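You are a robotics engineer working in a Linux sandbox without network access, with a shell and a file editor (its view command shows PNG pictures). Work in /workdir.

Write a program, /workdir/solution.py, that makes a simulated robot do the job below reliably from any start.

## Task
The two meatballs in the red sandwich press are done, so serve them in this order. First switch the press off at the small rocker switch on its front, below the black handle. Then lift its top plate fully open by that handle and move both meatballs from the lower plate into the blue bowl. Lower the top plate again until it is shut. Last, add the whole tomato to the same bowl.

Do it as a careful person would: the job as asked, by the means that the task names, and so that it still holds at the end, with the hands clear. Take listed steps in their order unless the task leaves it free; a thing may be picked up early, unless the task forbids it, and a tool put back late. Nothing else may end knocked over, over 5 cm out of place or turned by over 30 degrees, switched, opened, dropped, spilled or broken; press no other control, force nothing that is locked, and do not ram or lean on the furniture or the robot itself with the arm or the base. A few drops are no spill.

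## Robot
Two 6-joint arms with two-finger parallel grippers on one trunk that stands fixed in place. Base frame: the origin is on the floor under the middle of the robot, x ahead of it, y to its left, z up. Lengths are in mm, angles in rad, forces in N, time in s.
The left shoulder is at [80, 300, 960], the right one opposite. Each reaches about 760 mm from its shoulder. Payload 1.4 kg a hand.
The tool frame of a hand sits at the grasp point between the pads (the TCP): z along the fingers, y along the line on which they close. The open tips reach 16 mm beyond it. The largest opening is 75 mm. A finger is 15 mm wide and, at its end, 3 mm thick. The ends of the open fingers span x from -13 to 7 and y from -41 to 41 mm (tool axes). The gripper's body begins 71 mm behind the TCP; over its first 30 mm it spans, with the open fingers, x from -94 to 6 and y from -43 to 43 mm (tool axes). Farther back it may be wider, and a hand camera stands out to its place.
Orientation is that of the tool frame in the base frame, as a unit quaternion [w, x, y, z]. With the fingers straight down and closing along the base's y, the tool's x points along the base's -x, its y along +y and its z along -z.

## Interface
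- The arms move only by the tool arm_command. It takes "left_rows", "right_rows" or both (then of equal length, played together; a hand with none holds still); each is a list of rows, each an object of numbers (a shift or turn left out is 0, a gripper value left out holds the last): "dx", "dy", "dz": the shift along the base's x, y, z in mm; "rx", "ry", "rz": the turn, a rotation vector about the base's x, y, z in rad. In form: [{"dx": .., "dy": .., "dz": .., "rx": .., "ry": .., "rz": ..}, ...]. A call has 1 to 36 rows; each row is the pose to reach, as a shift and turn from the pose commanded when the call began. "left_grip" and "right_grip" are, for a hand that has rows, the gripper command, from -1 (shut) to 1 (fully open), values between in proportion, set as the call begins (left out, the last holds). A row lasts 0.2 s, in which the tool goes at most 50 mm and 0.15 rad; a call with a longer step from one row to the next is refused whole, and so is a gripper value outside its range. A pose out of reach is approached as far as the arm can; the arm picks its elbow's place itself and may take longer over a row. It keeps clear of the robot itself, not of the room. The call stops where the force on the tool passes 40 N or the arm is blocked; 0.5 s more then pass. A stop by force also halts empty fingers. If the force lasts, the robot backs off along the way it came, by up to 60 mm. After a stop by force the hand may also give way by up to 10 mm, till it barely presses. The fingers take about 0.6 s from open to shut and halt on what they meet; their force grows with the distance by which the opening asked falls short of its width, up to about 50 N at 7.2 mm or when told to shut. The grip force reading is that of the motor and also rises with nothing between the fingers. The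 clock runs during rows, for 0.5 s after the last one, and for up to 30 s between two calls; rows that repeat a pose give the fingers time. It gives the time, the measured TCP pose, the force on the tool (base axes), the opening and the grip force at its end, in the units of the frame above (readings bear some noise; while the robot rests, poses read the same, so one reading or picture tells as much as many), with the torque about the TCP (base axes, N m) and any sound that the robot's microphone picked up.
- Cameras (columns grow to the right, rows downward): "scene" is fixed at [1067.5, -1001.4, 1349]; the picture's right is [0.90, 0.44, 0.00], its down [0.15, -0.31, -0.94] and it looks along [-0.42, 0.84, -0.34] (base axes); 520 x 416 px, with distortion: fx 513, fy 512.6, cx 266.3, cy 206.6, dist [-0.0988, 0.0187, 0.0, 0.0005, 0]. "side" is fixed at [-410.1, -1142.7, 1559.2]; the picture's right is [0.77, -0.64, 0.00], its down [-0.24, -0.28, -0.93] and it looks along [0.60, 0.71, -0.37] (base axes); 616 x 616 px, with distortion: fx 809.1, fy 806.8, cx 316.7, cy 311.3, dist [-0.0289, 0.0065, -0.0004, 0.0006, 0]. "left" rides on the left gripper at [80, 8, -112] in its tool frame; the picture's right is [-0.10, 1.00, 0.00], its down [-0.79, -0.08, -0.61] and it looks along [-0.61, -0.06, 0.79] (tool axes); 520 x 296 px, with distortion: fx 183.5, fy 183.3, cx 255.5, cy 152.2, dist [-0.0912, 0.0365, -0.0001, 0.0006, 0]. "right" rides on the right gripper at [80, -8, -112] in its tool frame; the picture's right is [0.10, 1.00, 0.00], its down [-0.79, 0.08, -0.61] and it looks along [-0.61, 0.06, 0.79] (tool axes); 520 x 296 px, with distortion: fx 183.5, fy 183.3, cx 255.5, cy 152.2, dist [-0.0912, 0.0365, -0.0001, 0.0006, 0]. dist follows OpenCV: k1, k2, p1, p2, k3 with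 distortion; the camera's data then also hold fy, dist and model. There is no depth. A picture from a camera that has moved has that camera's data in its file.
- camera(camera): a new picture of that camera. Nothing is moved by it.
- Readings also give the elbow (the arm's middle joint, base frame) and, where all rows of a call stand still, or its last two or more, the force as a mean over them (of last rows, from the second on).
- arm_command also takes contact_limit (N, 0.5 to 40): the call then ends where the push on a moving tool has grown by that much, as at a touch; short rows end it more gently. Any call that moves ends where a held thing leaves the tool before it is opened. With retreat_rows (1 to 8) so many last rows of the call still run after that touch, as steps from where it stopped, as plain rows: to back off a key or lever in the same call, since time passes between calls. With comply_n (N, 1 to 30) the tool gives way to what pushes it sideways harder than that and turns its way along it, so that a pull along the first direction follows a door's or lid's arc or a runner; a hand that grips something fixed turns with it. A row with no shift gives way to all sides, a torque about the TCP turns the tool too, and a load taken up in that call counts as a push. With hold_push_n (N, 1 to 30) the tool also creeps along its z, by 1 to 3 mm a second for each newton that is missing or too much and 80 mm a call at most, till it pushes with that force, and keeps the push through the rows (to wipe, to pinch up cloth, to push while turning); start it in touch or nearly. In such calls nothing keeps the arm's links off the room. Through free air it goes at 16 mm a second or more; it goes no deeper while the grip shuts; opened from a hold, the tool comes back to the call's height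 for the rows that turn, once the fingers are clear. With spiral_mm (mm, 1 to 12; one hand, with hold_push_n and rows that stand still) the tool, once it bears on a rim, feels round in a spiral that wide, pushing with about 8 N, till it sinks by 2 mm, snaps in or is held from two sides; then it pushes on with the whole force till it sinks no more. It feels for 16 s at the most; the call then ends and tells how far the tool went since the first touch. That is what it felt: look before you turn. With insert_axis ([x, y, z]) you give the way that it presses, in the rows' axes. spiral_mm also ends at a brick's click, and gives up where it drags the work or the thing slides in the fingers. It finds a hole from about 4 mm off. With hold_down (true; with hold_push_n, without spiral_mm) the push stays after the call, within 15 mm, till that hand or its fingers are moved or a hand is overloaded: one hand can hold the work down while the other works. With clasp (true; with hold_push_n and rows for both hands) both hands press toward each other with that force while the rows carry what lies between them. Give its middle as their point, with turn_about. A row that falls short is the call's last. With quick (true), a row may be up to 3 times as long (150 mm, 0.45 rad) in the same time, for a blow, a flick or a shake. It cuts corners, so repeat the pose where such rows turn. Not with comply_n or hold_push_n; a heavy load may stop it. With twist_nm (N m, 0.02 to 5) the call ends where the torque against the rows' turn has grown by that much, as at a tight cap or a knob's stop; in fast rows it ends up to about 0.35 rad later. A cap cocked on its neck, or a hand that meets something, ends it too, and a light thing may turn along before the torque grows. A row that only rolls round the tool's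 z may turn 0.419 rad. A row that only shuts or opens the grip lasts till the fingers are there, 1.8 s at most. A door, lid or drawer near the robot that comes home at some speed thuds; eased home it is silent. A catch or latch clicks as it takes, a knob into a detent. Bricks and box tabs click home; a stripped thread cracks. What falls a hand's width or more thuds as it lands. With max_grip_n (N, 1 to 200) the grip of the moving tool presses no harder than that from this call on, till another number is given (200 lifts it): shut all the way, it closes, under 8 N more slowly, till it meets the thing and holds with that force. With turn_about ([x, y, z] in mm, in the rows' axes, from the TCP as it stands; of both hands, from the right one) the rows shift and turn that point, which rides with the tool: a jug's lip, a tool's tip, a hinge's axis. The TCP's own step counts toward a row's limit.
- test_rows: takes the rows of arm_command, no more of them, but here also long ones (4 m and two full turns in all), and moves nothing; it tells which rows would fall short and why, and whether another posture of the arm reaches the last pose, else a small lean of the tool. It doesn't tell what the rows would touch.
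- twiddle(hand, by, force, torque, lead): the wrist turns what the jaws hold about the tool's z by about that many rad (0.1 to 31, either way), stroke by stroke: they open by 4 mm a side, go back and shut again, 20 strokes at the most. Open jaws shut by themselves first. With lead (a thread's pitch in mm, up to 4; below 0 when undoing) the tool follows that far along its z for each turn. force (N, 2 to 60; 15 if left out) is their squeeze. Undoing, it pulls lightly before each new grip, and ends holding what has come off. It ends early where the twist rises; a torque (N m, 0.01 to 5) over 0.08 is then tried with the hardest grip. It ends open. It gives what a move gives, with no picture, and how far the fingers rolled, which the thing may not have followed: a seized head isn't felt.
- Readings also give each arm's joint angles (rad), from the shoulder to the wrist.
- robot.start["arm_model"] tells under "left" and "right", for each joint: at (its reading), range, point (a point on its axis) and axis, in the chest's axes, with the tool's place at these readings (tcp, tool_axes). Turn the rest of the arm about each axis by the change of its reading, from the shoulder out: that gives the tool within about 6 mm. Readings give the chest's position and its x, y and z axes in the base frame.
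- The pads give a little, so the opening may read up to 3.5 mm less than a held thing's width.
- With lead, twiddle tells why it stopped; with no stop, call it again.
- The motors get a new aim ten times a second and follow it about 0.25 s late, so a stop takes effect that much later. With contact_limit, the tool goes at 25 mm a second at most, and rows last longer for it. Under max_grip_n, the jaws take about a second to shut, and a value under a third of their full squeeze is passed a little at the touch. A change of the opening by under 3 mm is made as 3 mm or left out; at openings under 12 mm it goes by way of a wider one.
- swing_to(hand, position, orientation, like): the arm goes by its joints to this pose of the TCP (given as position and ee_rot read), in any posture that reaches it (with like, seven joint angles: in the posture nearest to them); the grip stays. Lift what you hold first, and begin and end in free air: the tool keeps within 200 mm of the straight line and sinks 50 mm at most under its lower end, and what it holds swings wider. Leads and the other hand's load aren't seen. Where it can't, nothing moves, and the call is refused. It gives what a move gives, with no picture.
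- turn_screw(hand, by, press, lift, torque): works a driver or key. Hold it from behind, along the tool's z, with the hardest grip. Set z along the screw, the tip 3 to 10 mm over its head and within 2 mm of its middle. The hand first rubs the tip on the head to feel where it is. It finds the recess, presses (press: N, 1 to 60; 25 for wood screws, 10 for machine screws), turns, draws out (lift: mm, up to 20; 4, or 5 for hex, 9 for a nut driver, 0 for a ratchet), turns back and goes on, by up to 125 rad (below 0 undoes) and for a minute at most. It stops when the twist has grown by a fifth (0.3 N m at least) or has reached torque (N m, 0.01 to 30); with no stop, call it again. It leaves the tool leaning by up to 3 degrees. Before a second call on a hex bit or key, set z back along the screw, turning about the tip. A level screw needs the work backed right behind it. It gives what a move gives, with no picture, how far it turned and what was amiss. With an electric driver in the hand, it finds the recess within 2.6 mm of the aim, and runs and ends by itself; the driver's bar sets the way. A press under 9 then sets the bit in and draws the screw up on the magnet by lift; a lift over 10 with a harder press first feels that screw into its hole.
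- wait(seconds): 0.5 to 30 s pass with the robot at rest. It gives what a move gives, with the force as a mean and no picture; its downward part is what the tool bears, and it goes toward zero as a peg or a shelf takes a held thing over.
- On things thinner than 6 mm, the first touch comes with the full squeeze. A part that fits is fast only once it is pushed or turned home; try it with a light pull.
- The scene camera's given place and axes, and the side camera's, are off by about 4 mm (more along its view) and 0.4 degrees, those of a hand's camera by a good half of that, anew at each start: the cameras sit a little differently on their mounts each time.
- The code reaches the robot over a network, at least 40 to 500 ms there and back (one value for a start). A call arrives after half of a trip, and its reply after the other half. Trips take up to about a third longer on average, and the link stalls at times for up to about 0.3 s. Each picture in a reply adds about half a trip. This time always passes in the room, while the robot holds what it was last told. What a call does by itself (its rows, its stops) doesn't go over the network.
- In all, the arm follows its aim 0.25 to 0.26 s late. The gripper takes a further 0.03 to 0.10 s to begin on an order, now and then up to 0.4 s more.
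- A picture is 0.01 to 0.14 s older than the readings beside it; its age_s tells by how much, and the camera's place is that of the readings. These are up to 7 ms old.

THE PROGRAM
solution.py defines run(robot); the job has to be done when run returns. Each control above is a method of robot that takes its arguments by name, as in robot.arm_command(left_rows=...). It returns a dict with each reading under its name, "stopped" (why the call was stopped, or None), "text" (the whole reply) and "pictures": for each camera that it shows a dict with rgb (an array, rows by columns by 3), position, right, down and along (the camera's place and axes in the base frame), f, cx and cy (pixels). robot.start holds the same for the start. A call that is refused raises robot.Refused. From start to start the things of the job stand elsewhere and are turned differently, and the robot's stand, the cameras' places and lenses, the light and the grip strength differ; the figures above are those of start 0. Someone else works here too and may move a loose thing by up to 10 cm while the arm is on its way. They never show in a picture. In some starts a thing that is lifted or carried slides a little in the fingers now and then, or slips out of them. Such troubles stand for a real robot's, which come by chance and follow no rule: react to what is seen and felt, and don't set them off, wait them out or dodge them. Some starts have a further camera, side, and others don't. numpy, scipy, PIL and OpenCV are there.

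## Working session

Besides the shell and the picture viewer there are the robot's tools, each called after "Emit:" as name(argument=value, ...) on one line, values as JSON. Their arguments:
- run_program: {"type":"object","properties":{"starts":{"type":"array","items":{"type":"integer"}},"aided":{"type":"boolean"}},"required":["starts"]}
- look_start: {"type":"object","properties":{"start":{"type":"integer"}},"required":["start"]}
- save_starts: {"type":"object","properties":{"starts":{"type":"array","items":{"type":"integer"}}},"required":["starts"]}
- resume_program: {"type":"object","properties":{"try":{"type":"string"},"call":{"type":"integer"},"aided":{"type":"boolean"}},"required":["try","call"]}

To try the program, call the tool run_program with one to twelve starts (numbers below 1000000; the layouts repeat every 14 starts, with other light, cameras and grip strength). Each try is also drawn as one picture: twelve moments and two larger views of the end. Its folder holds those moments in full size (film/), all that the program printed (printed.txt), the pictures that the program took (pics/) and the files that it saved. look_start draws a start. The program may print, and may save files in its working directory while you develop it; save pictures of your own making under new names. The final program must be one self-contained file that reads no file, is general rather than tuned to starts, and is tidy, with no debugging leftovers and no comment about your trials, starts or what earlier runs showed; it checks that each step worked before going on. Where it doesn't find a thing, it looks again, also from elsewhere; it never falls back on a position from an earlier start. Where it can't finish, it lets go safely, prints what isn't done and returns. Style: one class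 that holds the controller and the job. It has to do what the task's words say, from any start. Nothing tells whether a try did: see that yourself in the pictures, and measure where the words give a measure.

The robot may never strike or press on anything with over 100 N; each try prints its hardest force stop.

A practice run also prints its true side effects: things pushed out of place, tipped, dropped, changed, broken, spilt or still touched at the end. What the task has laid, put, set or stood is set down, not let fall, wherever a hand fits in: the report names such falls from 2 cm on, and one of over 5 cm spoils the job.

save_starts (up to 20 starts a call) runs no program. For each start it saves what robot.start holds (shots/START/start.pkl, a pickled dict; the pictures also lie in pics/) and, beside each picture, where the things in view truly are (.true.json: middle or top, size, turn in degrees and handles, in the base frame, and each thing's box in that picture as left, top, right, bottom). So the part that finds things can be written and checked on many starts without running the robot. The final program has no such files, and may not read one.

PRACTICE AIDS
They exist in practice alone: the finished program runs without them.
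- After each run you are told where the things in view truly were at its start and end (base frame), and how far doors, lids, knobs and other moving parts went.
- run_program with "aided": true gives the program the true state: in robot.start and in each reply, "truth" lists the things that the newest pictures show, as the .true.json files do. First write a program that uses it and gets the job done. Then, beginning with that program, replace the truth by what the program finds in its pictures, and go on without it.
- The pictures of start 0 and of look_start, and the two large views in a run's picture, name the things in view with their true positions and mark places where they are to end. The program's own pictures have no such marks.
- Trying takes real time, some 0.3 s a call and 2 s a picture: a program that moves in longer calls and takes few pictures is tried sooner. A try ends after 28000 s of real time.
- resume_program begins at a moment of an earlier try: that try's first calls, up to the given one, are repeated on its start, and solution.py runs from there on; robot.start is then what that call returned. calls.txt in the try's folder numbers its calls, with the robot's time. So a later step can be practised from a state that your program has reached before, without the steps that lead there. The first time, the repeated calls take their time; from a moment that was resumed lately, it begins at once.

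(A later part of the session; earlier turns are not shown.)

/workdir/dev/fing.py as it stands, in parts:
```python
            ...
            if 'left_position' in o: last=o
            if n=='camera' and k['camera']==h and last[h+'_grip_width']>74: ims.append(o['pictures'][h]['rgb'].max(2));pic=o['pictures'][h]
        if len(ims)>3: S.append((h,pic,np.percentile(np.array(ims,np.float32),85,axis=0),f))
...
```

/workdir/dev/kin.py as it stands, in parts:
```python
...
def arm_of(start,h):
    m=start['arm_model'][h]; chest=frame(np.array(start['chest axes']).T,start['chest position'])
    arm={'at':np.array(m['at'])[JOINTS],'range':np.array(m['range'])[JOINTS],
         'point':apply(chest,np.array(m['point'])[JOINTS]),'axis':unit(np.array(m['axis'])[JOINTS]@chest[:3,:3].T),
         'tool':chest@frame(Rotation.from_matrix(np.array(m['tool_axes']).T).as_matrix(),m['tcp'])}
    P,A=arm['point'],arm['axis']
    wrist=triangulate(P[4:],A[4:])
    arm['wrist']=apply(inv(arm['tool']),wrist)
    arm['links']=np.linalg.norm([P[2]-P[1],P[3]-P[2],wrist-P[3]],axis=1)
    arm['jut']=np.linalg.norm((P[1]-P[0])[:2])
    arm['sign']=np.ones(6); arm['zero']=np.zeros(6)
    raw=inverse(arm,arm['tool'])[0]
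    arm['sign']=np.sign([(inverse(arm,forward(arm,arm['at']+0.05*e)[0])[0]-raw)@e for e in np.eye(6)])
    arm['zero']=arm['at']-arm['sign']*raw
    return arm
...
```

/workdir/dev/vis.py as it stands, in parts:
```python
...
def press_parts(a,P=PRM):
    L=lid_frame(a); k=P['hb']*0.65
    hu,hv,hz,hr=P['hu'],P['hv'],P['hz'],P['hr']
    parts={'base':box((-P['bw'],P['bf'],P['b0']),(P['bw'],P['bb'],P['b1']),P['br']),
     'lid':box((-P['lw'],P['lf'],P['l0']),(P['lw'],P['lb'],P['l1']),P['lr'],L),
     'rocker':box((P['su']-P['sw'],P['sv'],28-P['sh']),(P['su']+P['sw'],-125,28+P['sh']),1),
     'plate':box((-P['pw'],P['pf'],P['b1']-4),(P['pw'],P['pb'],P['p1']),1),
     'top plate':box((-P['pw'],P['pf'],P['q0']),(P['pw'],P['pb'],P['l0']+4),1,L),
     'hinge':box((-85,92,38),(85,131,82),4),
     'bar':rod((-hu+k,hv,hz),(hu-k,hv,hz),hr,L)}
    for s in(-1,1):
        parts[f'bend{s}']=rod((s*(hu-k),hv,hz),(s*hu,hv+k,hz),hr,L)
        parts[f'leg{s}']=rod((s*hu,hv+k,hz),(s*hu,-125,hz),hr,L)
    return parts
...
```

```bash
mkdir -p /workdir/src && cd /workdir/src && cat > a_geo.py <<'E'
"""Serves the meatballs from the sandwich press, and then the tomato, into the blue bowl.

The outline of the press is matched in every picture. A Kalman filter turns these matches into the
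press's pose, its lid angle and the errors of the joint readings and cameras, so that the hands are
steered by where they truly are. Lengths are in mm, angles in rad unless said otherwise.
"""

import itertools

import cv2
import numpy as np
from scipy.ndimage import map_coordinates
from scipy.spatial.transform import Rotation

UP = np.array([0.0, 0.0, 1.0])

# The robot.
HANDS = ("left", "right")
JOINTS = [0, 1, 3, 4, 5, 6]
FRICTION = np.radians([0.15, 0.47, 0.36, 0.28, 0.26, 0.24])  # how far a joint rests behind its aim
READING_ERROR = np.radians([1.2, 2.2, 2.2, 2.8, 2.2, 3.0])
WIDEST = 75.0
# A finger's section along the tool's z: z, its far edge in x (the near one is at 7), thickness.
FINGER = np.array([(-62, -62, 25), (-50, -60, 23), (-25, -35, 10), (0, -19, 4.5), (16, -8, 3)], float)

# The press, in its own frame: x along the hinge, y from front to back, z up from the table.
HINGE = np.array([0.0, 118.0, 71.0])
BASE = ((-149.9, -130.0, 7.8), (149.9, 98.8, 45.2), 17.8)  # corner, corner, rounding
LID = ((-148.8, -129.2, 74.1), (148.8, 97.7, 117.9), 19.5)
PLATE_X, PLATE_FRONT, PLATE_BACK, PLATE_TOP = 138.4, -117.9, 85.0, 59.0
BASE_SEAM, LID_SEAM = 44.9, 75.6
BAR = np.array([0.0, -182.9, 85.0])
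BAR_RADIUS, HANDLE_X, HANDLE_BEND = 10.3, 105.8, 27.6
ROCKER_OFF = np.array([110.3, -136.0, 19.5])
LAMP = np.array([85.4, -130.4, 25.6])
SHUT, AJAR, OPEN = 0.0, np.radians(8), np.radians(100)
USUAL_TABLE = 740.0

# The loose things: colour, and outline as (radius, height over the middle).
RED, DARK, BLUE, BROWN = range(4)
BALL = 17.0
SHAPES = {
    "bowl": (BLUE, np.array([(27, -28), (29, -24), (41, -14), (48, -1), (52, 14), (55.5, 27.5)])),
    "tomato": (RED, np.array([(15, -25.5), (23, -22), (28.5, -16), (31.8, -8), (32.7, 0), (31.8, 8),
                              (28.5, 16), (23, 22), (15, 25.5)])),
    "meatball": (BROWN, BALL * np.sin(np.linspace(-1.5, 1.5, 13)[:, None] + [np.pi / 2, 0])),
}

# The filter's state: press (x, y, z, turn), lid angle, joint or camera errors, hand cameras' shifts.
PRESS, LID_ANGLE, STATES = np.arange(4), 4, 35
ERROR = {name: 5 + 6 * k + np.arange(6) for k, name in enumerate(HANDS + ("scene", "side"))}
MOUNT = {hand: 29 + 3 * k + np.arange(3) for k, hand in enumerate(HANDS)}


# ---- Frames and cameras ----

def norm(v):
    return np.linalg.norm(v, axis=-1)


def unit(v):
    return np.asarray(v, float) / np.maximum(norm(v), 1e-9)[..., None]


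def spin(axis, angle):
    """The rotation(s) by angle about a unit axis."""
    cross, angle = np.cross(np.eye(3), axis), np.asarray(angle, float)[..., None, None]
    return np.eye(3) + np.sin(angle) * cross + (1 - np.cos(angle)) * (cross @ cross)


def turn(vector):
    return Rotation.from_rotvec(vector).as_matrix()


def turn_between(a, b):
    """The rotation vector that turns frame a into frame b."""
    return Rotation.from_matrix(b[..., :3, :3] @ np.swapaxes(a[..., :3, :3], -1, -2)).as_rotvec()


def frame(axes=np.eye(3), at=(0, 0, 0)):
    axes, at = np.asarray(axes, float), np.asarray(at, float)
    pose = np.zeros(np.broadcast_shapes(axes.shape[:-2], at.shape[:-1]) + (4, 4))
    pose[..., :3, :3], pose[..., :3, 3], pose[..., 3, 3] = axes, at, 1
    return pose


def frame_of_axes(axes, at):
    return frame(Rotation.from_matrix(np.array(axes, float).T).as_matrix(), at)


def apply(pose, points):
    points = np.asarray(points, float)
    if points.ndim == 1:
        return pose[..., :3, :3] @ points + pose[..., :3, 3]
    return points @ np.swapaxes(pose[..., :3, :3], -1, -2) + pose[..., None, :3, 3]


def within(pose, points):
    """The points in the coordinates of one frame."""
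    return (points - pose[:3, 3]) @ pose[:3, :3]


def aim(yaw, pitch, roll):
    """Tool axes with the fingers heading along yaw, dipping by pitch and rolled about themselves."""
    return spin(UP, yaw) @ spin((0, 1, 0), np.pi / 2 + pitch) @ spin(UP, roll)


def holding(axes, point, offset):
    """The tool pose(s) with these axes that have the point at this offset in the tool."""
    return frame(axes, point - (axes @ np.asarray(offset, float)[..., None])[..., 0])


def grid(*ranges):
    return np.stack(np.meshgrid(*ranges, indexing="ij"), -1).reshape(-1, len(ranges)).astype(float)


def circle(count):
    angles = np.arange(count) * 2 * np.pi / count
    return np.column_stack([np.cos(angles), np.sin(angles)])


def project(view, points):
    """Pixels of points that are given in the camera's frame."""
    depth = np.maximum(points[..., 2], 1e-3)
    x, y = np.clip(points[..., 0] / depth, -4, 4), np.clip(points[..., 1] / depth, -4, 4)
    k1, k2, p1, p2, k3 = view.get("dist", np.zeros(5))
    r = x * x + y * y
    gain = 1 + r * (k1 + r * (k2 + r * k3))
    x, y = x * gain + 2 * p1 * x * y + p2 * (r + 2 * x * x), y * gain + p1 * (r + 2 * y * y) + 2 * p2 * x * y
    return np.stack([view["f"] * x + view["cx"], view.get("fy", view["f"]) * y + view["cy"]], -1)


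def pick_pixels(image, pixels, outside):
    """The image's values at the nearest pixels, or `outside` beyond its border."""
    height, width = image.shape
    col, row = np.rint(pixels[..., 0]).astype(int), np.rint(pixels[..., 1]).astype(int)
    inside = (col > 0) & (col < width - 1) & (row > 0) & (row < height - 1)
    return np.where(inside, image[row.clip(0, height - 1), col.clip(0, width - 1)], outside)


# ---- Arms ----

def arm_of(start, hand):
    """The geometry of one arm in the base frame."""
    model, chest = start["arm_model"][hand], frame_of_axes(start["chest axes"], start["chest position"])
    arm = {key: np.array(model[key], float)[JOINTS] for key in ("at", "range", "point", "axis")}
    point = arm["point"] = apply(chest, arm["point"])
    axis = arm["axis"] = unit(arm["axis"] @ chest[:3, :3].T)
    tool = arm["tool"] = chest @ frame_of_axes(model["tool_axes"], model["tcp"])
    wrist = point[4] + axis[4] * (axis[4] @ (point[5] - point[4]))
    arm.update(wrist=within(tool, wrist), jut=norm((point[1] - point[0])[:2]), sign=np.ones(6), zero=np.zeros(6),
               lengths=norm(np.diff([point[1], point[2], point[3], wrist], axis=0)))
    plain = inverse(arm, tool)[0]
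    arm["sign"] = np.sign(np.diag(inverse(arm, tool_pose(arm, arm["at"] + 0.05 * np.eye(6)))[0] - plain))
    arm["zero"] = arm["at"] - arm["sign"] * plain
    outward = -axis[4] * np.sign(axis[4] @ tool[:3, 0])
    arm["bulk"] = [np.linspace(point[1], point[2], 7), np.linspace(point[2], point[3], 7),
                   np.array([(point[3] + wrist) / 2, wrist + 35 * outward, wrist + 68 * outward])]
    return arm


def link_moves(arm, joints):
    """For each link, the motion that takes it from the model's posture to these joint angles."""
    moves, change = [np.eye(4)], joints - arm["at"]
    for k, (point, axis) in enumerate(zip(arm["point"], arm["axis"])):
        axes = spin(axis, change[..., k])
        moves.append(moves[-1] @ frame(axes, point - axes @ point))
    return moves[1:]


def tool_pose(arm, joints):
    return link_moves(arm, joints)[-1] @ arm["tool"]


def inverse(arm, tool):
    """The elbow-up joint angles for tool pose(s), and the reach that is left over."""
    upper, fore, hand = arm["lengths"]
    x, y, z = np.moveaxis(apply(tool, arm["wrist"]) - [*arm["point"][0, :2], arm["point"][1, 2]], -1, 0)
    heading = np.arctan2(y, x)
    axes = spin(UP, -heading) @ tool[..., :3, :3]
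    pitch, yaw = np.arctan2(-axes[..., 2, 2], axes[..., 0, 2]), np.arcsin(axes[..., 1, 2].clip(-1, 1))
    roll = np.arctan2(axes[..., 1, 0], axes[..., 1, 1])
    out, up = np.hypot(x, y) - arm["jut"] - hand * np.cos(pitch), z + hand * np.sin(pitch)
    bend = np.arccos(np.clip((out ** 2 + up ** 2 - upper ** 2 - fore ** 2) / (2 * upper * fore), -1, 1))
    lift = np.arctan2(up, out) + np.arctan2(fore * np.sin(bend), upper + fore * np.cos(bend))
    plain = np.stack([heading, lift, bend, pitch + lift - bend, yaw, roll], -1)
    return arm["zero"] + arm["sign"] * plain, upper + fore - np.hypot(out, up)


def hand_spheres(width):
    """Spheres (x, y, z, radius) that fill the gripper and its camera, in the tool frame."""
    spheres = [(*centre, 11) for centre in grid(np.linspace(-84, -2, 6), np.linspace(-35, 35, 5), (-72, -91))]
    spheres += [(-44, 0, z, 32) for z in (-115, -140, -165)] + [(x, 0, -120, 11) for x in (0, 20, 40, 60)]
    spheres += [(80, 0, -114, 20)]
    for z in (14, 8, 2, -4, -11, -19, -28, -39, -52):
        far, radius = np.interp(z, FINGER[:, 0], FINGER[:, 1]), np.interp(z, FINGER[:, 0], FINGER[:, 2]) / 2
        for x in np.linspace(far + radius, 7.5 - radius, 3 if z > 5 else 5):
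            spheres += [(x, side * (width / 2 + radius), z, radius) for side in (-1, 1)]
    return np.array(spheres, float)


def arm_spheres(arm, joints, spheres):
    """Centres and radii of spheres that fill the arm and hand at these joint angles."""
    moves = link_moves(arm, joints)
    centres = [apply(move, points) for move, points in zip(moves[1:], arm["bulk"])]
    centres = np.concatenate(centres + [apply(moves[-1] @ arm["tool"], spheres[:, :3])], -2)
    return centres, np.r_[np.full(centres.shape[-2] - len(spheres), 42.0), spheres[:, 3]]


# ---- Shapes ----

def box(low, high, rounding, pose=np.eye(4)):
    """A rounded box: the frame of its middle, the half sizes of its core, and its rounding."""
    low, high = np.array(low, float), np.array(high, float)
    return pose @ frame(at=(low + high) / 2), np.maximum((high - low) / 2 - rounding, 0), rounding


def box_gap(part, points):
    pose, half, rounding = part
    beyond = np.abs(within(pose, points)) - half
    return norm(np.maximum(beyond, 0)) + np.minimum(beyond.max(-1), 0) - rounding


def ray_gap(part, eye, rays, near, far):
    """By how much each ray misses a rounded box between two distances."""
    pose, half, rounding = part
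    eye, rays = within(pose, eye), rays @ pose[:3, :3]
    for _ in range(10):
        middle = np.broadcast_to((near + far) / 2, len(rays))
        point = eye + rays * middle[:, None]
        miss = point - np.clip(point, -half, half)
        past = (miss * rays).sum(1) > 0
        near, far = np.where(past, near, middle), np.where(past, middle, far)
    return norm(miss) - rounding


def bowl_gap(points):
    """Distance from the bowl's wall, for points given from its middle."""
    wall = np.vstack([(0, -23), (22, -22), SHAPES["bowl"][1][2:] - (1.5, 0)])
    flat = np.stack([norm(points[..., :2]), points[..., 2]], -1)
    gaps = [norm(flat - a - np.clip((flat - a) @ step / (step @ step), 0, 1)[..., None] * step)
            for a, step in zip(wall, np.diff(wall, axis=0))]
    return np.min(gaps, 0) - 2


def lid_pose(angle):
    axes = spin((-1, 0, 0), angle)
    return frame(axes, HINGE - axes @ HINGE)


def press_pose(state):
    return frame(spin(UP, state[3]), state[:3])


def press_parts(angle):
    lid, cut = lid_pose(angle), 0.62 * HANDLE_BEND
    parts = {"base": box(*BASE), "lid": box(*LID, lid),
             "rocker": box(ROCKER_OFF + (-8, 0, -4), ROCKER_OFF + (8, 10, 17), 1),
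             "plate": box((-PLATE_X, PLATE_FRONT, BASE_SEAM - 4), (PLATE_X, PLATE_BACK, PLATE_TOP), 1),
             "top plate": box((-PLATE_X, PLATE_FRONT, PLATE_TOP + 4), (PLATE_X, PLATE_BACK, LID_SEAM + 4), 1, lid),
             "hinge": box((-85, 92, 38), (85, 131, 82), 4)}
    half = np.array([(HANDLE_X, 55, 0), (HANDLE_X, cut, 0), (HANDLE_X - cut, 0, 0)])
    corners = BAR + np.vstack([half, half[::-1] * (-1, 1, 1)])
    for k, (a, step) in enumerate(zip(corners, np.diff(corners, axis=0))):
        pose = lid @ frame(spin(UP, np.arctan2(step[1], step[0])), a + step / 2)
        parts[f"handle {k}"] = pose, np.array([norm(step) / 2, 0, 0]), BAR_RADIUS
    return parts


def round_surface(kind):
    """Points all over a loose thing, from its middle."""
    return np.vstack([np.c_[radius * circle(48), np.full(48, height)] for radius, height in SHAPES[kind][1]])


def tube_outline(centres, along, radius, eye):
    """Where lines of sight graze a tube with these centres and directions: points and normals."""
    sight = eye - centres
    across = sight - along * (sight * along).sum(-1, keepdims=True)
    length = np.maximum(norm(across), radius + 1e-3)[:, None]
    aside = np.sqrt(length ** 2 - radius ** 2) * np.cross(along, across)
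    normals = np.vstack([(radius * across + side * aside) / length ** 2 for side in (-1, 1)])
    return np.tile(centres, (2, 1)) + radius * normals, normals


def box_outline(part, eye, step):
    """The outline of a rounded box as seen from the eye: points and normals."""
    pose, half, rounding = part
    eye, points, normals = within(pose, eye), [], []
    for signs in grid(*[(-1, 1)] * 3):
        corner = half * signs
        sight, share = unit(eye - corner), min(rounding / norm(eye - corner), 1)
        across = unit(np.cross(sight, (0.1, 0.2, 1)))
        ring = share * sight + np.sqrt(1 - share ** 2) * circle(24) @ [across, np.cross(sight, across)]
        ring = ring[(ring * signs >= 0).all(1)]
        points.append(corner + rounding * ring)
        normals.append(ring)
        for k in np.flatnonzero((signs > 0) & (half > 2)):
            along = np.eye(3)[k]
            centres = corner - np.arange(0, 2 * half[k], step)[:, None] * along
            point, normal = tube_outline(centres, along, rounding, eye)
            outer = (normal * signs >= -1e-6).all(1)
            points.append(point[outer])
            normals.append(normal[outer])
    return apply(pose, np.vstack(points)), np.vstack(normals) @ pose[:3, :3].T


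def handle_outline(lid, eye, step):
    """The outline of the handle as seen from the eye: points and normals."""
    straight, bend = np.arange(step / 2, HANDLE_X - HANDLE_BEND, step), np.linspace(0, np.pi / 2, 7)
    leg = np.arange(HANDLE_BEND + step, 45, step)
    x = np.r_[straight, HANDLE_X - HANDLE_BEND * (1 - np.sin(bend)), np.full(len(leg), HANDLE_X)]
    y = np.r_[0 * straight, HANDLE_BEND * (1 - np.cos(bend)), leg]
    centres = apply(lid, BAR + np.column_stack([np.r_[-x[::-1], x], np.r_[y[::-1], y], np.zeros(2 * len(x))]))
    along = unit(np.gradient(centres, axis=0))
    sideways = np.abs((unit(eye - centres) * along).sum(1)) < 0.95
    return tube_outline(centres[sideways], along[sideways], BAR_RADIUS, eye)


def seam_lines(pose, height, facing, eye, step):
    """Where a red shell meets its black plate, on the sides that face the eye: points and normals."""
    corners = apply(pose, [(-PLATE_X, PLATE_BACK, height), (-PLATE_X, PLATE_FRONT, height),
                           (PLATE_X, PLATE_FRONT, height), (PLATE_X, PLATE_BACK, height)])
    points, normals, face = [], [], facing * pose[:3, 2]
    for corner, side in zip(corners, np.diff(corners, axis=0)):
        line = corner + np.arange(12, norm(side) - 10, step)[:, None] * unit(side)
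        sight, out = unit(eye - line), np.cross(unit(side), pose[:3, 2])
        normal = unit(np.cross(sight, side))
        shown = (sight @ out > 0.25) & (sight @ face > 0.08)
        points.append(line[shown])
        normals.append((normal * np.sign(normal @ (face - out))[:, None])[shown])
    return np.vstack(points), np.vstack(normals)


def press_edges(angle, eye, step=7):
    """The edges of the press that show from the eye: points, normals, colours, and which are on the lid."""
    parts, lid = press_parts(angle), lid_pose(angle)
    points, normals = box_outline(parts["lid"], eye, step)
    upward = normals @ lid[:3, 2]
    grazing = (upward > 0.965) & ((normals - upward[:, None] * lid[:3, 2]) @ (eye - parts["lid"][0][:3, 3]) < 0)
    edges = []
    for own, colour, on_lid, (points, normals) in (
            (("base",), RED, False, box_outline(parts["base"], eye, step)),
            (("lid",), RED, True, (points[~grazing], normals[~grazing])),
            (("handle",), DARK, True, handle_outline(lid, eye, step)),
            (("base", "plate"), RED, False, seam_lines(np.eye(4), BASE_SEAM, 1, eye, step)),
            (("lid", "top plate"), RED, True, seam_lines(lid, LID_SEAM, -1, eye, step))):
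        distance, shown = norm(points - eye), np.ones(len(points), bool)
        inner, outer = unit(points - 2 * normals - eye), unit(points + 0.006 * distance[:, None] * normals - eye)
        for name, part in parts.items():
            if not name.startswith(own):
                alike = len(own) == 1 and (colour == RED) == (name in ("base", "lid", "rocker"))
                shown &= ray_gap(part, eye, inner, 0, distance) > 1
                shown &= ray_gap(part, eye, outer, 0, distance + 500 * alike) > 1
        edges.append((points[shown], normals[shown], np.full(shown.sum(), colour), np.full(shown.sum(), on_lid)))
    return [np.concatenate(column) for column in zip(*edges)]


def round_edges(kind, centre, eye):
    """The outline of a loose thing as seen from the eye: points (from its middle) and normals."""
    surface, sight = round_surface(kind), unit(centre - eye)
    across = unit(np.cross(sight, UP + 1e-4))
    normals = circle(48) @ [across, np.cross(sight, across)]
    rays = surface + centre - eye
    return surface[np.argmax((rays / (rays @ sight)[:, None]) @ normals.T, 0)], normals


def finger_edges(width):
    """The edges of the fingers that their own camera sees sharply, in the tool frame: points and normals."""
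    lines = (((7, 1.3, 12), (7, 6.15, -14), (0, 1, 0)), ((7, 10.2, -24), (7, 18.6, -44), (0, 1, 0)),
             ((-19.1, 0, 0), (-35.2, 0, -25), (0, -1, 0)))
    points = np.vstack([np.linspace(a, b, 8) for a, b, _ in lines]) + (0, width / 2, 0)
    normals = np.repeat([normal for _, _, normal in lines], 8, axis=0)
    return np.vstack([points, points * (1, -1, 1)]), np.vstack([normals, normals * (1, -1, 1)])


# ---- Pictures ----

def colour_maps(rgb):
    """For each colour, a level that grows with it and the pixels that have it, after white balance."""
    image = rgb.astype(np.float32)
    palest = image.min(2)
    white = image[palest >= np.percentile(palest, 85)].mean(0)
    r, g, b = np.moveaxis(image * np.clip(white.mean() / white, 0.8, 1.25), -1, 0)
    bright = np.maximum(np.maximum(r, g), b)
    red, blue, brown = r - g - 0.6 * np.abs(g - b), b - r, r - b
    return (np.stack([red, -bright, blue, brown]),
            np.stack([red > 0.28 * bright + 6, (bright < 120) & (red < 0.2 * bright + 10),
                      (blue > 0.15 * bright + 4) & (b >= g - 2),
                      (brown > 0.25 * bright + 6) & (g - b > 0.15 * brown) & (r > g)]))


def hull_mask(view, points, grow):
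    """The pixels covered by the convex hull of points in the camera's frame."""
    mask = np.zeros(view["rgb"].shape[:2], np.uint8)
    points = points[points[:, 2] > 0.1 * norm(points)]
    if len(points) > 2:
        hull = cv2.convexHull(np.rint(project(view, points)).astype(np.int32))
        cv2.fillConvexPoly(mask, hull, 1)
        cv2.polylines(mask, [hull], True, 1, 2 * grow + 1)
    return mask > 0


def edge_shifts(view, hidden, pixels, across, colours, reach):
    """For each expected edge: how far off the picture has it, whether it has it, whether it can be seen."""
    steps = np.arange(-reach - 3, reach + 3.01, 0.5)
    line = pixels[:, None] + across[:, None] * steps[:, None]
    where = [np.broadcast_to(colours[:, None], line.shape[:2]), line[..., 1], line[..., 0]]
    level, coloured = (map_coordinates(view[key], where, float, order=1, mode="nearest") for key in ("level", "has"))
    blind = pick_pixels(hidden, line, True)
    inner = (level[:, :-12] + level[:, 2:-10] + level[:, 3:-9]) / 3
    outer = (level[:, 12:] + level[:, 10:-2] + level[:, 9:-3]) / 3
    slope, steps = level[:, 4:-8] - level[:, 8:-4], steps[6:-6]
    good = (inner - outer > 0.33 * np.abs(inner) + 7) & (slope > 6) & (coloured[:, :-12] + coloured[:, 2:-10] > 0.9)
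    good &= ~(blind[:, :-12] | blind[:, 6:-6] | blind[:, 12:])
    good[:, 1:-1] &= (slope[:, 1:-1] >= slope[:, :-2]) & (slope[:, 1:-1] > slope[:, 2:])
    score = (good * np.sqrt(np.abs(slope)) * np.exp(-0.5 * (steps / reach) ** 2))[:, 1:-1]
    rows, best = np.arange(len(pixels)), score.argmax(1) + 1
    before, peak, after = slope[rows, best - 1], slope[rows, best], slope[rows, best + 1]
    shift = steps[best] + 0.25 * np.clip((before - after) / np.minimum(before - 2 * peak + after, -1e-6), -1, 1)
    middle = blind.shape[1] // 2
    return shift, score.max(1) > 0, ~blind[:, middle - 6:middle + 7].any(1)


def fit_edges(view, hidden, model, prior, cov, free, guess=None, noise=2.5):
    """A robust Kalman update that lays a model's edges on the picture's.

    model(state) gives the edges' colours and a function that places their points, moved out along
    their normals by a given length, in the camera's frame for any state near by. Returns the state,
    its covariance, the number of points that match and their share of those that can be seen.
    """
    state, known, reach = (prior if guess is None else guess).copy(), np.linalg.inv(cov), None
    for _ in range(12):
        colours, place = model(state)
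        points = place(state, 0)
        if len(points) < 8:
            return prior, cov, 0, 0.0
        pixels = project(view, points)
        across = unit(project(view, place(state, 0.3)) - pixels)
        slopes = np.zeros((len(points), len(state)))
        for k in free:
            nudged = state + 1e-5 * (np.arange(len(state)) == k)
            slopes[:, k] = ((project(view, place(nudged, 0)) - pixels) * across).sum(1) / 1e-5
        spread = np.sqrt(((slopes @ cov) * slopes).sum(1))[~pick_pixels(hidden, pixels, True)]
        if len(spread) < 8:
            return prior, cov, 0, 0.0
        blur = np.hypot(0.5, 0.6 * view["f"] / norm(points))
        settled = reach is not None and reach <= 4
        reach = np.clip(3 * np.percentile(spread, 75), 4, 30) if reach is None else max(0.65 * reach, 3.5)
        shift, found, seen = edge_shifts(view, hidden, pixels, across, colours, np.rint(reach))
        change = np.zeros(len(state))
        for tolerance in (0.6, 0.36, 0.24, 0.15, 0.15):
            misfit = (shift - slopes @ change) / np.maximum(tolerance * reach, 1.5 * blur)
            weight = found / (1 + misfit ** 2) ** 2 / (noise * blur) ** 2
            information = known + slopes.T @ (slopes * weight[:, None])
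            change = np.linalg.solve(information, slopes.T @ (weight * shift) + known @ (prior - state))
        state += change
        if settled:
            break
    matches = (found & seen & (np.abs(shift - slopes @ change) < 2.2 * blur)).sum()
    return state, np.linalg.inv(information), matches, matches / max(seen.sum(), 1)


def blob_scores(view, hidden, camera, kind, centres):
    """How much each place looks like this kind of thing: its colour within, and not around it."""
    colour, profile = SHAPES[kind]
    radius, height = profile.max(0)
    sight = unit(centres - camera[:3, 3])
    across = unit(np.cross(sight, UP + 1e-4))
    tall = np.hypot(radius * sight[:, 2], height * norm(sight[:, :2]))
    axes = np.stack([radius * across, tall[:, None] * np.cross(sight, across)], 1)
    score = np.zeros(len(centres))
    for sign, pattern in ((1, np.vstack([0.3 * circle(5), 0.75 * circle(12)])), (-1, 1.4 * circle(16))):
        pixels = project(view, within(camera, centres[:, None] + pattern @ axes))
        seen = ~pick_pixels(hidden, pixels, True)
        hits = (pick_pixels(view["has"][colour], pixels, False) & seen).sum(1)
        score += sign * hits / np.maximum(seen.sum(1), 0.6 * len(pattern))
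    return score


E
```

```text
(no output)
```

```bash
cd /workdir/src && cat > b_ctl.py <<'E'
class Server:
    """The controller and the job. The left hand works the lid, the right hand does the rest."""

    def __init__(self, robot):
        self.robot, self.reading = robot, robot.start
        self.arms = {hand: arm_of(robot.start, hand) for hand in HANDS}
        self.angles = {hand: arm["at"] for hand, arm in self.arms.items()}  # as read
        self.aims = dict(self.angles)  # as commanded
        self.mounts = {hand: np.linalg.inv(arm["tool"]) @ self.given_pose(robot.start["pictures"][hand])
                       for hand, arm in self.arms.items()}
        self.fixed_cameras = [name for name in ("scene", "side") if name in robot.start["pictures"]]
        self.state = np.zeros(STATES)
        self.state[2], self.state[LID_ANGLE] = USUAL_TABLE, AJAR
        self.cov = np.diag(np.r_[1, 1, 1, 1, 0.03, READING_ERROR, READING_ERROR,
                                 np.tile([0.007, 0.007, 0.007, 4, 4, 4], 2), np.full(6, 2.2)] ** 2)
        self.press_found = False
        self.things = {}  # the middle of each loose thing that is not in the hand
        self.held, self.hold = None, None  # the thing in the right hand, and where in the tool it is
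        self.on_handle = False
        self.random = np.random.default_rng(0)

    # ---- What is known ----

    @staticmethod
    def given_pose(picture):
        return frame_of_axes([picture[key] for key in ("right", "down", "along")], picture["position"])

    def joints(self, hand):
        return self.angles[hand] + self.state[ERROR[hand]]

    def tool(self, hand):
        return tool_pose(self.arms[hand], self.joints(hand))

    def width(self, hand):
        return self.reading[f"{hand}_grip_width"]

    def press(self):
        return press_pose(self.state)

    def mount(self, hand, state):
        return frame(at=state[MOUNT[hand]]) @ self.mounts[hand]

    def camera_pose(self, view, state):
        name, error = view["name"], state[ERROR[view["name"]]]
        if name in HANDS:
            return tool_pose(self.arms[name], view["joints"] + error) @ self.mount(name, state)
        return frame(turn(error[:3]) @ view["given"][:3, :3], view["given"][:3, 3] + error[3:])

    def doubt(self, index, spread):
        """Makes some of the filter's states less certain."""
        self.cov[index, index] += np.square(spread)

    # ---- Seeing ----

    def view_of(self, camera, picture):
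        """A picture with its colour maps and the pixels that the robot covers."""
        view = dict(picture, name=camera, given=self.given_pose(picture), aligned=False)
        view["level"], view["has"] = colour_maps(view["rgb"])
        covered = np.zeros(view["rgb"].shape[:2], np.uint8)
        if camera in HANDS:
            read = view["given"] @ np.linalg.inv(self.mounts[camera])
            view["joints"] = self.angles[camera] = inverse(self.arms[camera], read)[0]
            covered |= self.gripper_mask(view, camera, self.width(camera))
        pose = self.camera_pose(view, self.state)
        for hand in set(HANDS) - {camera}:
            centres, radii = arm_spheres(self.arms[hand], self.joints(hand), hand_spheres(self.width(hand)))
            for centre, radius in zip(within(pose, centres), radii):
                if centre[2] > 0.4 * norm(centre):
                    pixel = np.rint(project(view, centre)).astype(int).tolist()
                    cv2.circle(covered, pixel, int(view["f"] * (radius + 8) / centre[2]), 1, -1)
        view["robot"] = covered > 0
        return view

    def gripper_mask(self, view, hand, width):
        """The pixels that a hand covers in its own camera."""
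        mount = self.mount(hand, self.state)
        mask = hull_mask(view, within(mount, grid((8, -94), (-45, 45), (-62, -101))), 4)
        for side, pair in itertools.product((-1, 1), zip(FINGER, FINGER[1:])):
            corners = [(x, side * (width / 2 + y), z) for z, far, thick in pair for x in (7.5, far) for y in (0, thick)]
            mask |= hull_mask(view, within(mount, np.array(corners)), 3)
        return mask

    def things_mask(self, view, names):
        """The pixels that these loose things cover."""
        pose, mask = self.camera_pose(view, self.state), np.zeros_like(view["robot"])
        for name in names:
            centre = apply(self.tool("right"), self.hold) if name == self.held else self.things.get(name)
            if centre is not None:
                mask |= hull_mask(view, within(pose, centre + round_surface(name.split()[0])), 3)
        return mask

    def fit_press(self, view, prior, cov, guess=None):
        def model(state):
            eye = within(press_pose(state), self.camera_pose(view, state)[:3, 3])
            points, normals, colours, on_lid = press_edges(state[LID_ANGLE], eye)

            def place(other, out):
                moved = points + out * normals
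                moved[on_lid] = apply(lid_pose(other[LID_ANGLE] - state[LID_ANGLE]), moved[on_lid])
                return within(self.camera_pose(view, other), apply(press_pose(other), moved))
            return colours, place

        hidden = view["robot"] | self.things_mask(view, [*self.things, self.held])
        free = np.r_[PRESS, LID_ANGLE, ERROR[view["name"]], MOUNT.get(view["name"], PRESS[:0])]
        return fit_edges(view, hidden, model, prior, cov, free, guess)

    def align(self, view):
        """Corrects the filter by the press's edges in a picture, from several guesses if need be."""
        fits = [self.fit_press(view, self.state, self.cov)]
        while len(fits) < 6 and max(fit[3] for fit in fits) < 0.5 and (fits[0][2] or len(fits) < 3):
            guess = self.random.multivariate_normal(self.state, self.cov)
            fits.append(self.fit_press(view, self.state, self.cov, guess))
        state, cov, matches, share = max(fits, key=lambda fit: fit[2] * fit[3])
        view["aligned"] = matches >= 25 and share >= 0.4
        if view["aligned"]:
            self.state, self.cov = state, cov

    def align_fingers(self, view):
        """Corrects a hand camera's place on the hand by where it sees the open fingers."""
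        hand = view["name"]
        points, normals = finger_edges(self.width(hand))

        def model(_):
            return np.full(len(points), DARK), lambda state, out: within(self.mount(hand, state), points + out * normals)

        state, cov, matches, _ = fit_edges(view, np.zeros_like(view["robot"]), model, self.state, self.cov,
                                           MOUNT[hand], noise=4)
        if matches >= 30:
            self.state, self.cov = state, cov

    def look(self, camera):
        view = self.view_of(camera, self.robot.camera(camera=camera)["pictures"][camera])
        if camera in HANDS and self.width(camera) > WIDEST - 1 and not self.held:
            self.align_fingers(view)
        if self.press_found:
            self.align(view)
        return view

    def search_press(self, view):
        """Looks for the press at every large red patch of a picture, turned every way."""
        camera, guesses = self.camera_pose(view, self.state), []
        eye, red = camera[:3, 3], view["has"][RED] & ~view["robot"]
        places = grid(np.arange(200, 1000, 25), np.arange(-600, 601, 25), [USUAL_TABLE + 80])
        pixels = project(view, within(camera, places[:, None] + grid(*[(-70, -25, 25, 70)] * 2, (-40, 30))))
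        redness = pick_pixels(red, pixels, False).mean(1) * (norm(places - eye) > 150)
        for _ in range(2):
            middle = places[redness.argmax()]
            if redness.max() < 0.15:
                break
            redness[norm(places - middle) < 250] = 0
            along_sight = (middle - eye) / min(middle[2] - eye[2], -150) * np.array([-60, -30, 0, 30, 60])[:, None]
            origins = (middle - 80 * UP + along_sight[:, None] + grid(*[np.arange(-105, 106, 15)] * 2, [0])).reshape(-1, 3)
            for yaw in np.radians(np.arange(0, 360, 10)):
                pose = frame(spin(UP, yaw), middle - 80 * UP)
                points, normals, colours, _ = press_edges(self.state[LID_ANGLE], within(pose, eye), 22)
                hits = []
                for out in (-9, 9):
                    pixels = project(view, within(camera, origins[:, None] + (points + out * normals) @ pose[:3, :3].T))
                    hit = np.where(colours == RED, *(pick_pixels(view["has"][k], pixels, False) for k in (RED, DARK)))
                    hits.append(np.where(pick_pixels(view["robot"], pixels, True), 0.3, hit))
                score = (hits[0] * (1 - hits[1])).mean(1)
                guesses.append((score.max(), *origins[score.argmax()], yaw))
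        cov, fits = self.cov.copy(), []
        cov[PRESS], cov[:, PRESS] = 0, 0
        cov[PRESS, PRESS] = np.square([20, 20, 20, 0.1])
        for guess in sorted(guesses, reverse=True)[:6]:
            fits.append(self.fit_press(view, np.r_[guess[1:], self.state[len(PRESS):]], cov))
        state, cov, matches, share = max(fits, key=lambda fit: fit[2] * fit[3], default=(None, None, 0, 0))
        if matches >= 90 and share >= 0.55:
            self.state, self.cov, self.press_found = state, cov, True
        return self.press_found

    def spot(self, view, name, places, height_doubt=2.0):
        """The middle of a loose thing, if the picture shows it at one of these places."""
        kind, camera = name.split()[0], self.camera_pose(view, self.state)
        others = [other for other in [*self.things, self.held] if other not in (name, "bowl")]
        hidden = view["robot"] | self.things_mask(view, others)
        if kind == "tomato":
            for part in (press_parts(self.state[LID_ANGLE])[key] for key in ("base", "lid")):
                corners = apply(self.press() @ part[0], grid(*[(-1, 1)] * 3) * (part[1] + 0.8 * part[2]))
                edges = np.linspace(corners[:, None], corners, 8).reshape(-1, 3)
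                hidden = hidden | hull_mask(view, within(camera, edges), 2)
        scores = blob_scores(view, hidden, camera, kind, places)
        if not len(scores) or scores.max() < 0.55:
            return None

        def model(centre):
            points, normals = round_edges(kind, centre, camera[:3, 3])
            return np.full(len(points), SHAPES[kind][0]), lambda at, out: within(camera, at + points + out * normals)

        guess = places[scores.argmax()]
        centre, _, matches, share = fit_edges(view, hidden, model, guess, np.diag([8, 8, height_doubt]) ** 2,
                                              range(3), noise=1.5)
        return centre if matches >= 14 and share >= 0.45 else None

    def table_places(self, kind, around=None, reach=130):
        """Places where a thing of this kind could stand on the table."""
        radius, height = SHAPES[kind][1].max(0)
        middle, reach = ((600, 0), 560) if around is None else (around[:2], reach)
        steps = np.arange(-reach, reach + 1, radius / 4 if around is None else radius / 7)
        places = grid(steps + middle[0], steps + middle[1], [self.state[2] + height])
        beside_press = np.abs(within(self.press(), places)[:, :2] - (0, -15)) > np.array([150, 115]) + 0.5 * radius
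        return places[beside_press.any(1) & (places[:, 0] > 200) & (places[:, 0] < 1000)]

    def update(self, view, name, anywhere=False):
        """Looks for a thing that stands on the table, near where it last was or anywhere."""
        centre = self.spot(view, name, self.table_places(name, None if anywhere else self.things.get(name)))
        if centre is not None:
            self.things[name] = centre
        return centre is not None

    # ---- Planning ----

    def solve(self, hand, tools, margin=0.0):
        """The joint angles for tool pose(s), and whether the arm can take them with this margin."""
        arm = self.arms[hand]
        joints, spare = inverse(arm, tools)
        read = joints - self.state[ERROR[hand]]
        inside = ((read > arm["range"][:, 0] + margin) & (read < arm["range"][:, 1] - margin)).all(-1)
        return joints, inside & (spare > 0.3) & ((read[..., 2] - arm["zero"][2]) * arm["sign"][2] > 0.24 + margin)

    def room(self, hand, joints, width, ignore=(), lid_angle=None):
        """The least distance of the arm, the hand and what it holds from everything else."""
        spheres = hand_spheres(width)
        if self.held and hand == "right" and "held" not in ignore:
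            spheres = np.vstack([spheres, (*self.hold, SHAPES[self.held.split()[0]][1].max())])
        centres, radii = arm_spheres(self.arms[hand], joints, spheres)
        gap, on_press = centres[..., 2] - self.state[2], within(self.press(), centres)
        if self.press_found:
            for name, part in press_parts(self.state[LID_ANGLE] if lid_angle is None else lid_angle).items():
                if name not in ignore:
                    gap = np.minimum(gap, box_gap(part, on_press))
        for name, centre in self.things.items():
            if name not in ignore:
                gap = np.minimum(gap, bowl_gap(centres - centre) if name == "bowl" else
                                 norm(centres - centre) - SHAPES[name.split()[0]][1].max())
        return (gap - radii).min(-1)

    def route(self, hand, goal, width):
        """The shortest of some paths to these joint angles that keeps its distance from everything."""
        arm, start, vias = self.arms[hand], self.joints(hand), []
        for tool in tool_pose(arm, np.array([start, goal])):
            inward = unit((arm["point"][0] - tool[:3, 3]) * (1, 1, 0))
            shifts = grid((0, 30, 70, 120, 190), (0, 50, 110), (0, 50))[1:] @ [UP, inward, -tool[:3, 2]]
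            joints, possible = self.solve(hand, frame(at=shifts) @ tool, 0.02)
            vias.append([[]] + [[via] for via in joints[possible]])
        routes = [np.array([start, *a, *b, goal]) for a, b in itertools.product(*vias)]
        lever = np.array([500, 500, 400, 250, 200, 90])
        routes.sort(key=lambda route: norm(np.diff(route, axis=0) * lever).sum())
        ends, best = self.room(hand, np.array([start, goal]), width), (-np.inf, None)
        for route in routes[:12] + routes[12::max(len(routes) // 150, 1)]:
            along = np.r_[0, np.cumsum(norm(np.diff(route, axis=0) * lever) + 1e-6)]
            steps = np.union1d(np.arange(0, along[-1], 15), along)
            path = np.column_stack([np.interp(steps, along, column) for column in route.T])
            wanted = np.minimum(np.minimum(ends[0] - 2 + 0.1 * steps, ends[1] - 2 + 0.1 * (along[-1] - steps)), 22)
            slack = (self.room(hand, path, width) - wanted).min()
            if slack > best[0]:
                best = slack, path
            if slack >= 0:
                break
        if best[0] < -8:
            raise RuntimeError(f"no free way for the {hand} hand")
        return best[1]

    # ---- Moving ----

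    def follow(self, hand, path, pace, **options):
        """Moves the arm along true joint angles, by at most `pace` mm a row. Returns why it stopped, if it did."""
        arm = self.arms[hand]
        tools = tool_pose(arm, path)
        along = np.r_[0, np.cumsum(np.maximum(norm(np.diff(tools[:, :3, 3], axis=0)) / pace, 1e-6 + norm(
            turn_between(tools[:-1], tools[1:])) / min(0.005 * pace, 0.11)))]
        steps = np.r_[0, np.cumsum(np.convolve(np.ones(int(along[-1]) + 1), np.ones(2 + (along[-1] > 4))))]
        rows = np.column_stack([np.interp(steps / steps[-1] * along[-1], along, column) for column in path.T])
        heading = rows[1:] - rows[np.maximum(np.arange(1, len(rows)) - 4, 0)]
        aims = rows[1:] - self.state[ERROR[hand]] + FRICTION * np.tanh(heading / 0.002)
        if not (self.on_handle and hand == "left"):
            self.aims[hand] = self.angles[hand] + np.clip(self.aims[hand] - self.angles[hand], -FRICTION, FRICTION)
        for part in np.array_split(aims, -(-len(aims) // 36)):
            if self.command(hand, part, **options):
                return self.reading["stopped"]
        return None

    def command(self, hand, aims, **options):
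        """One call that aims the joints at each of these readings in turn. Returns why it stopped, if it did."""
        arm, before = self.arms[hand], self.angles[hand]
        start, tools = tool_pose(arm, self.aims[hand]), tool_pose(arm, aims)
        rows = np.column_stack([tools[:, :3, 3] - start[:3, 3], turn_between(start, tools)])
        rows = [dict(zip(("dx", "dy", "dz", "rx", "ry", "rz"), row)) for row in rows.tolist()]
        self.reading = self.robot.arm_command(**{f"{hand}_rows": rows}, **options)
        self.angles[hand] = np.array(self.reading[f"{hand}_joint angles"])[JOINTS]
        self.aims[hand] = self.angles[hand] if self.reading["stopped"] else aims[-1]
        self.doubt(ERROR[hand], 0.001 + 0.007 * np.sqrt(np.abs(self.angles[hand] - before).max()))
        return self.reading["stopped"]

    def grip(self, hand, width, force=200, rows=3):
        """Sets the fingers' opening, with the arm at rest."""
        self.command(hand, np.tile(self.aims[hand], (rows, 1)), max_grip_n=force,
                     **{f"{hand}_grip": float(np.clip(2 * width / WIDEST - 1, -1, 1))})

    def line_to(self, hand, tool, pace=12):
        """Moves the hand straight to a pose. Returns whether it could."""
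        start, shares = self.tool(hand), np.linspace(0, 1, 12)[:, None]
        path, possible = self.solve(hand, frame(turn(shares * turn_between(start, tool)) @ start[:3, :3],
                                                start[:3, 3] + shares * (tool - start)[:3, 3]))
        return possible[-1] and not self.follow(hand, path, pace)

    def travel(self, hand, tool, pace=36):
        """Moves the hand to a pose, around whatever is in the way. Returns whether it could."""
        goal, possible = self.solve(hand, tool)
        return possible and not self.follow(hand, self.route(hand, goal, self.width(hand)), pace)

    def park(self, hand):
        """Takes the hand out of the way, high and near its shoulder."""
        shoulder = self.arms[hand]["point"][1]
        yaw = 0.2 * np.sign(shoulder[1])
        self.travel(hand, frame(aim(yaw, 1.2, 0), shoulder + spin(UP, yaw) @ (290, 0, 30)))

    def look_at(self, hand, target, extent=60.0):
        """Takes a picture of a place from a new, free viewpoint that has the press in sight too."""
        arm, count = self.arms[hand], 1500
        heading = np.arctan2(*(target - arm["point"][0])[1::-1])
        axes = aim(*self.random.uniform((heading - 0.6, 0.9, -0.9), (heading + 0.6, 1.6, 0.9), (count, 3)).T)
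        offsets = self.random.uniform((-160, -90, 40 + extent), (10, 90, 110 + 2 * extent), (count, 3))
        tools = holding(axes, target, offsets)
        joints, possible = self.solve(hand, tools, 0.1)
        tools, joints = tools[possible][:300], joints[possible][:300]
        picture, cameras = self.robot.start["pictures"][hand], np.linalg.inv(tools @ self.mounts[hand])
        covered = self.gripper_mask(picture, hand, self.width(hand))
        score = -0.1 * np.abs(joints - self.joints(hand)).max(1)
        for weight, points in ((3, target + grid(*[(-extent, 0, extent)] * 2, [0])),
                               (self.press_found, apply(self.press(), grid((-150, 0, 150), (-150, 0, 100), (10, 110))))):
            score += weight * (~pick_pixels(covered, project(picture, apply(cameras, points)), True)).mean(1)
        high = tools[:, 2, 3] > self.state[2] + (110 if self.press_found else 230)
        free = high & (self.room(hand, joints, WIDEST) > 45)
        if free.any():
            self.travel(hand, tools[free][score[free].argmax()])
        return self.look(hand)

    # ---- Finding things ----

    def find_press(self):
        """Finds the press, moving the arms out of the cameras' way and looking round if need be."""
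        self.press_found = False
        for attempt in range(6):
            if any(self.search_press(self.look(camera)) for camera in self.fixed_cameras):
                return
            for hand in HANDS:
                if attempt == 0:
                    self.line_to(hand, frame(at=100 * UP) @ self.tool(hand), 30)
                    continue
                target = (self.random.uniform(450, 650), self.arms[hand]["point"][0, 1] / 5, USUAL_TABLE)
                if self.search_press(self.look_at(hand, np.array(target), 130)):
                    return
                self.park(hand)
        raise RuntimeError("the sandwich press was not found")

    def find(self, name):
        """Finds a thing on the table with the right hand's camera, asking the fixed ones where to look."""
        for attempt in range(7):
            if attempt or name not in self.things:
                any(self.update(self.look(camera), name, anywhere=True) for camera in self.fixed_cameras)
            target = self.things.get(name)
            if target is None or attempt > 2:
                target = np.array([*self.random.uniform((400, -350), (750, 100)), self.state[2]])
            if self.update(self.look_at("right", target, 60 + 15 * attempt), name, anywhere=attempt > 0):
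                return
        raise RuntimeError(f"the {name} was not found")

    def survey(self):
        self.find_press()
        views = [self.look(camera) for camera in self.fixed_cameras]
        for name in ("bowl", "tomato"):
            any(self.update(view, name) for view in views)
        self.look_at("right", apply(self.press(), (80, -100, 40)), 110)
        for name in ("bowl", "tomato"):
            self.find(name)

E
cat > c_job.py <<'E'
    # ---- The switch ----

    def switch_pose(self, axes, back, rise=0.0):
        """The pose(s) with the leading edge of the shut fingers this far before the rocker's off side."""
        press = self.press()
        lead = np.tanh(press[:3, 1] @ axes / 0.2) * (5, 2, 0) + (-0.5, 0, 16 + max(back - 10, 0))
        return holding(axes, apply(press, ROCKER_OFF + (0, -min(back, 10), rise)), lead)

    def plan_switch(self):
        options = np.radians(grid(np.arange(-45, 46, 7.5), np.arange(15, 61, 5), (-110, -90, -70, 70, 90, 110)))
        axes = aim(*(options + (self.state[3] + np.pi / 2, 0, 0)).T)
        score = -4 * options[:, 0] ** 2 - 6 * options[:, 1] ** 2 - 4 * np.cos(options[:, 2]) ** 2
        room = np.full(len(axes), 14.0)
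        for back in (0, 30, 70):
            joints, possible = self.solve("right", self.switch_pose(axes, back), 0.1)
            room = np.minimum(room, np.where(possible, self.room("right", joints, 0, ("base", "rocker")), -np.inf))
        best = np.argmax(score + 0.5 * room)
        if room[best] < 1:
            raise RuntimeError("there is no way to the switch")
        return axes[best]

    # ---- The lid ----

    def handle_pose(self, plan, angle, back=0.0):
        """The pose(s) of the left hand on the bar at a lid angle, or this far before it."""
        along, yaw, roll, pitch_shut, pitch_open = np.asarray(plan).T
        pitch = pitch_shut + (pitch_open - pitch_shut) * angle / OPEN
        axes = self.press()[:3, :3] @ spin((-1, 0, 0), pitch) @ aim(np.pi / 2 + yaw, 0, roll)
        bar = apply(self.press() @ lid_pose(angle), BAR) + np.multiply.outer(along, self.press()[:3, 0])
        return holding(axes, bar, (-8, 0, back - 12))

    def plan_lid(self):
        """Where and how to hold the bar so that it turns in the fingers as little as the reach allows."""
        plans = grid((-60, -30, 0, 30), *(np.radians(degrees) for degrees in (
            (-24, -16, -8, 0, 8, 16, 24), (-90, 90), np.arange(0, 51, 5), np.arange(-10, 61, 5))))
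        poses = [(angle, 0) for angle in np.linspace(SHUT - 0.04, OPEN + 0.04, 7)] + [(AJAR, 50), (OPEN, 50)]
        for angle, back in poses:
            plans = plans[self.solve("left", self.handle_pose(plans, angle, back), 0.1)[1]]
        plans = plans[np.argsort(plans[:, 3] - plans[:, 4] + 2 * plans[:, 1] ** 2)]
        for batch in np.array_split(plans, len(plans) // 60 + 1):
            for angle, back in poses:
                joints = self.solve("left", self.handle_pose(batch, angle, back))[0]
                batch = batch[self.room("left", joints, 50, lid_angle=angle) > 7]
            if len(batch):
                return batch[0]
        raise RuntimeError("the handle is out of reach")


E
cat > /workdir/build.sh <<'E'
cd /workdir; cat src/a_geo.py src/b_ctl.py src/c_job.py > job.py
E
sh /workdir/build.sh; cd /workdir; cat > dev/off1.py <<'E'
import sys,pickle,json,time,types
sys.path.insert(0,'/workdir')
import numpy as np, job
from job import *
np.set_printoptions(precision=1,suppress=True,linewidth=170)
for s in map(int,sys.argv[1:]):
    st=pickle.load(open(f'/workdir/shots/{s}/start.pkl','rb'))
    th={t['name']:t for c in ('scene','side') if c in st['pictures'] for t in json.load(open(f'/workdir/shots/{s}/pics/000_{c}.true.json'))['things']}
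    for cam in('scene','side'):
        if cam not in st['pictures']: continue
        j=Server(types.SimpleNamespace(start=st)); t=time.time()
        v=j.view_of(cam,st['pictures'][cam]); ok=j.search_press(v); t1=time.time()-t
        p=th['sandwich press']
        r=j.fit_press(v,j.state,j.cov)[2:] if ok else None
        out=[]
        if ok:
          for n,tn in(('bowl','blue rice bowl'),('tomato','tomato')):
            out.append(j.things[n]-th[tn]['centre'] if j.update(v,n) else None)
        print(s,cam,ok,r and (int(r[0]),round(float(r[1]),2)),j.state[:3]-[*p['centre'][:2],740],round((np.degrees(j.state[3])+55+180)%360-180,1),round(np.degrees(j.state[4])-th['sandwich press plate']['now'],1),*out,round(t1,1),round(time.time()-t-t1,1))
E
python dev/off1.py $(seq 0 19)
```

```text
Traceback (most recent call last):
  File "/workdir/dev/off1.py", line 12, in <module>
    v=j.view_of(cam,st['pictures'][cam]); ok=j.search_press(v); t1=time.time()-t
                                             ~~~~~~~~~~~~~~^^^
  File "/workdir/job.py", line 646, in search_press
    fits.append(self.fit_press(view, np.r_[guess[1:], self.state[len(PRESS):]], cov))
                ~~~~~~~~~~~~~~^^^^^^^^^^^^^^^^^^^^^^^^^^^^^^^^^^^^^^^^^^^^^^^^^^^^^^
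  File "/workdir/job.py", line 582, in fit_press
    hidden = view["robot"] | self.things_mask(view, [*self.things, self.held])
                             ~~~~~~~~~~~~~~~~^^^^^^^^^^^^^^^^^^^^^^^^^^^^^^^^^
  File "/workdir/job.py", line 566, in things_mask
    centre = apply(self.tool("right"), self.hold) if name == self.held else self.things.get(name)
             ~~~~~^^^^^^^^^^^^^^^^^^^^^^^^^^^^^^^
  File "/workdir/job.py", line 95, in apply
    return points @ np.swapaxes(pose[..., :3, :3], -1, -2) + pose[..., None, :3, 3]
           ~~~~~~~^~~~~~~~~~~~~~~~~~~~~~~~~~~~~~~~~~~~~~~~
ValueError: matmul: Input operand 0 does not have enough dimensions (has 0, gufunc core with signature (n?,k),(k,m?)->(n?,m?) requires 1)
```

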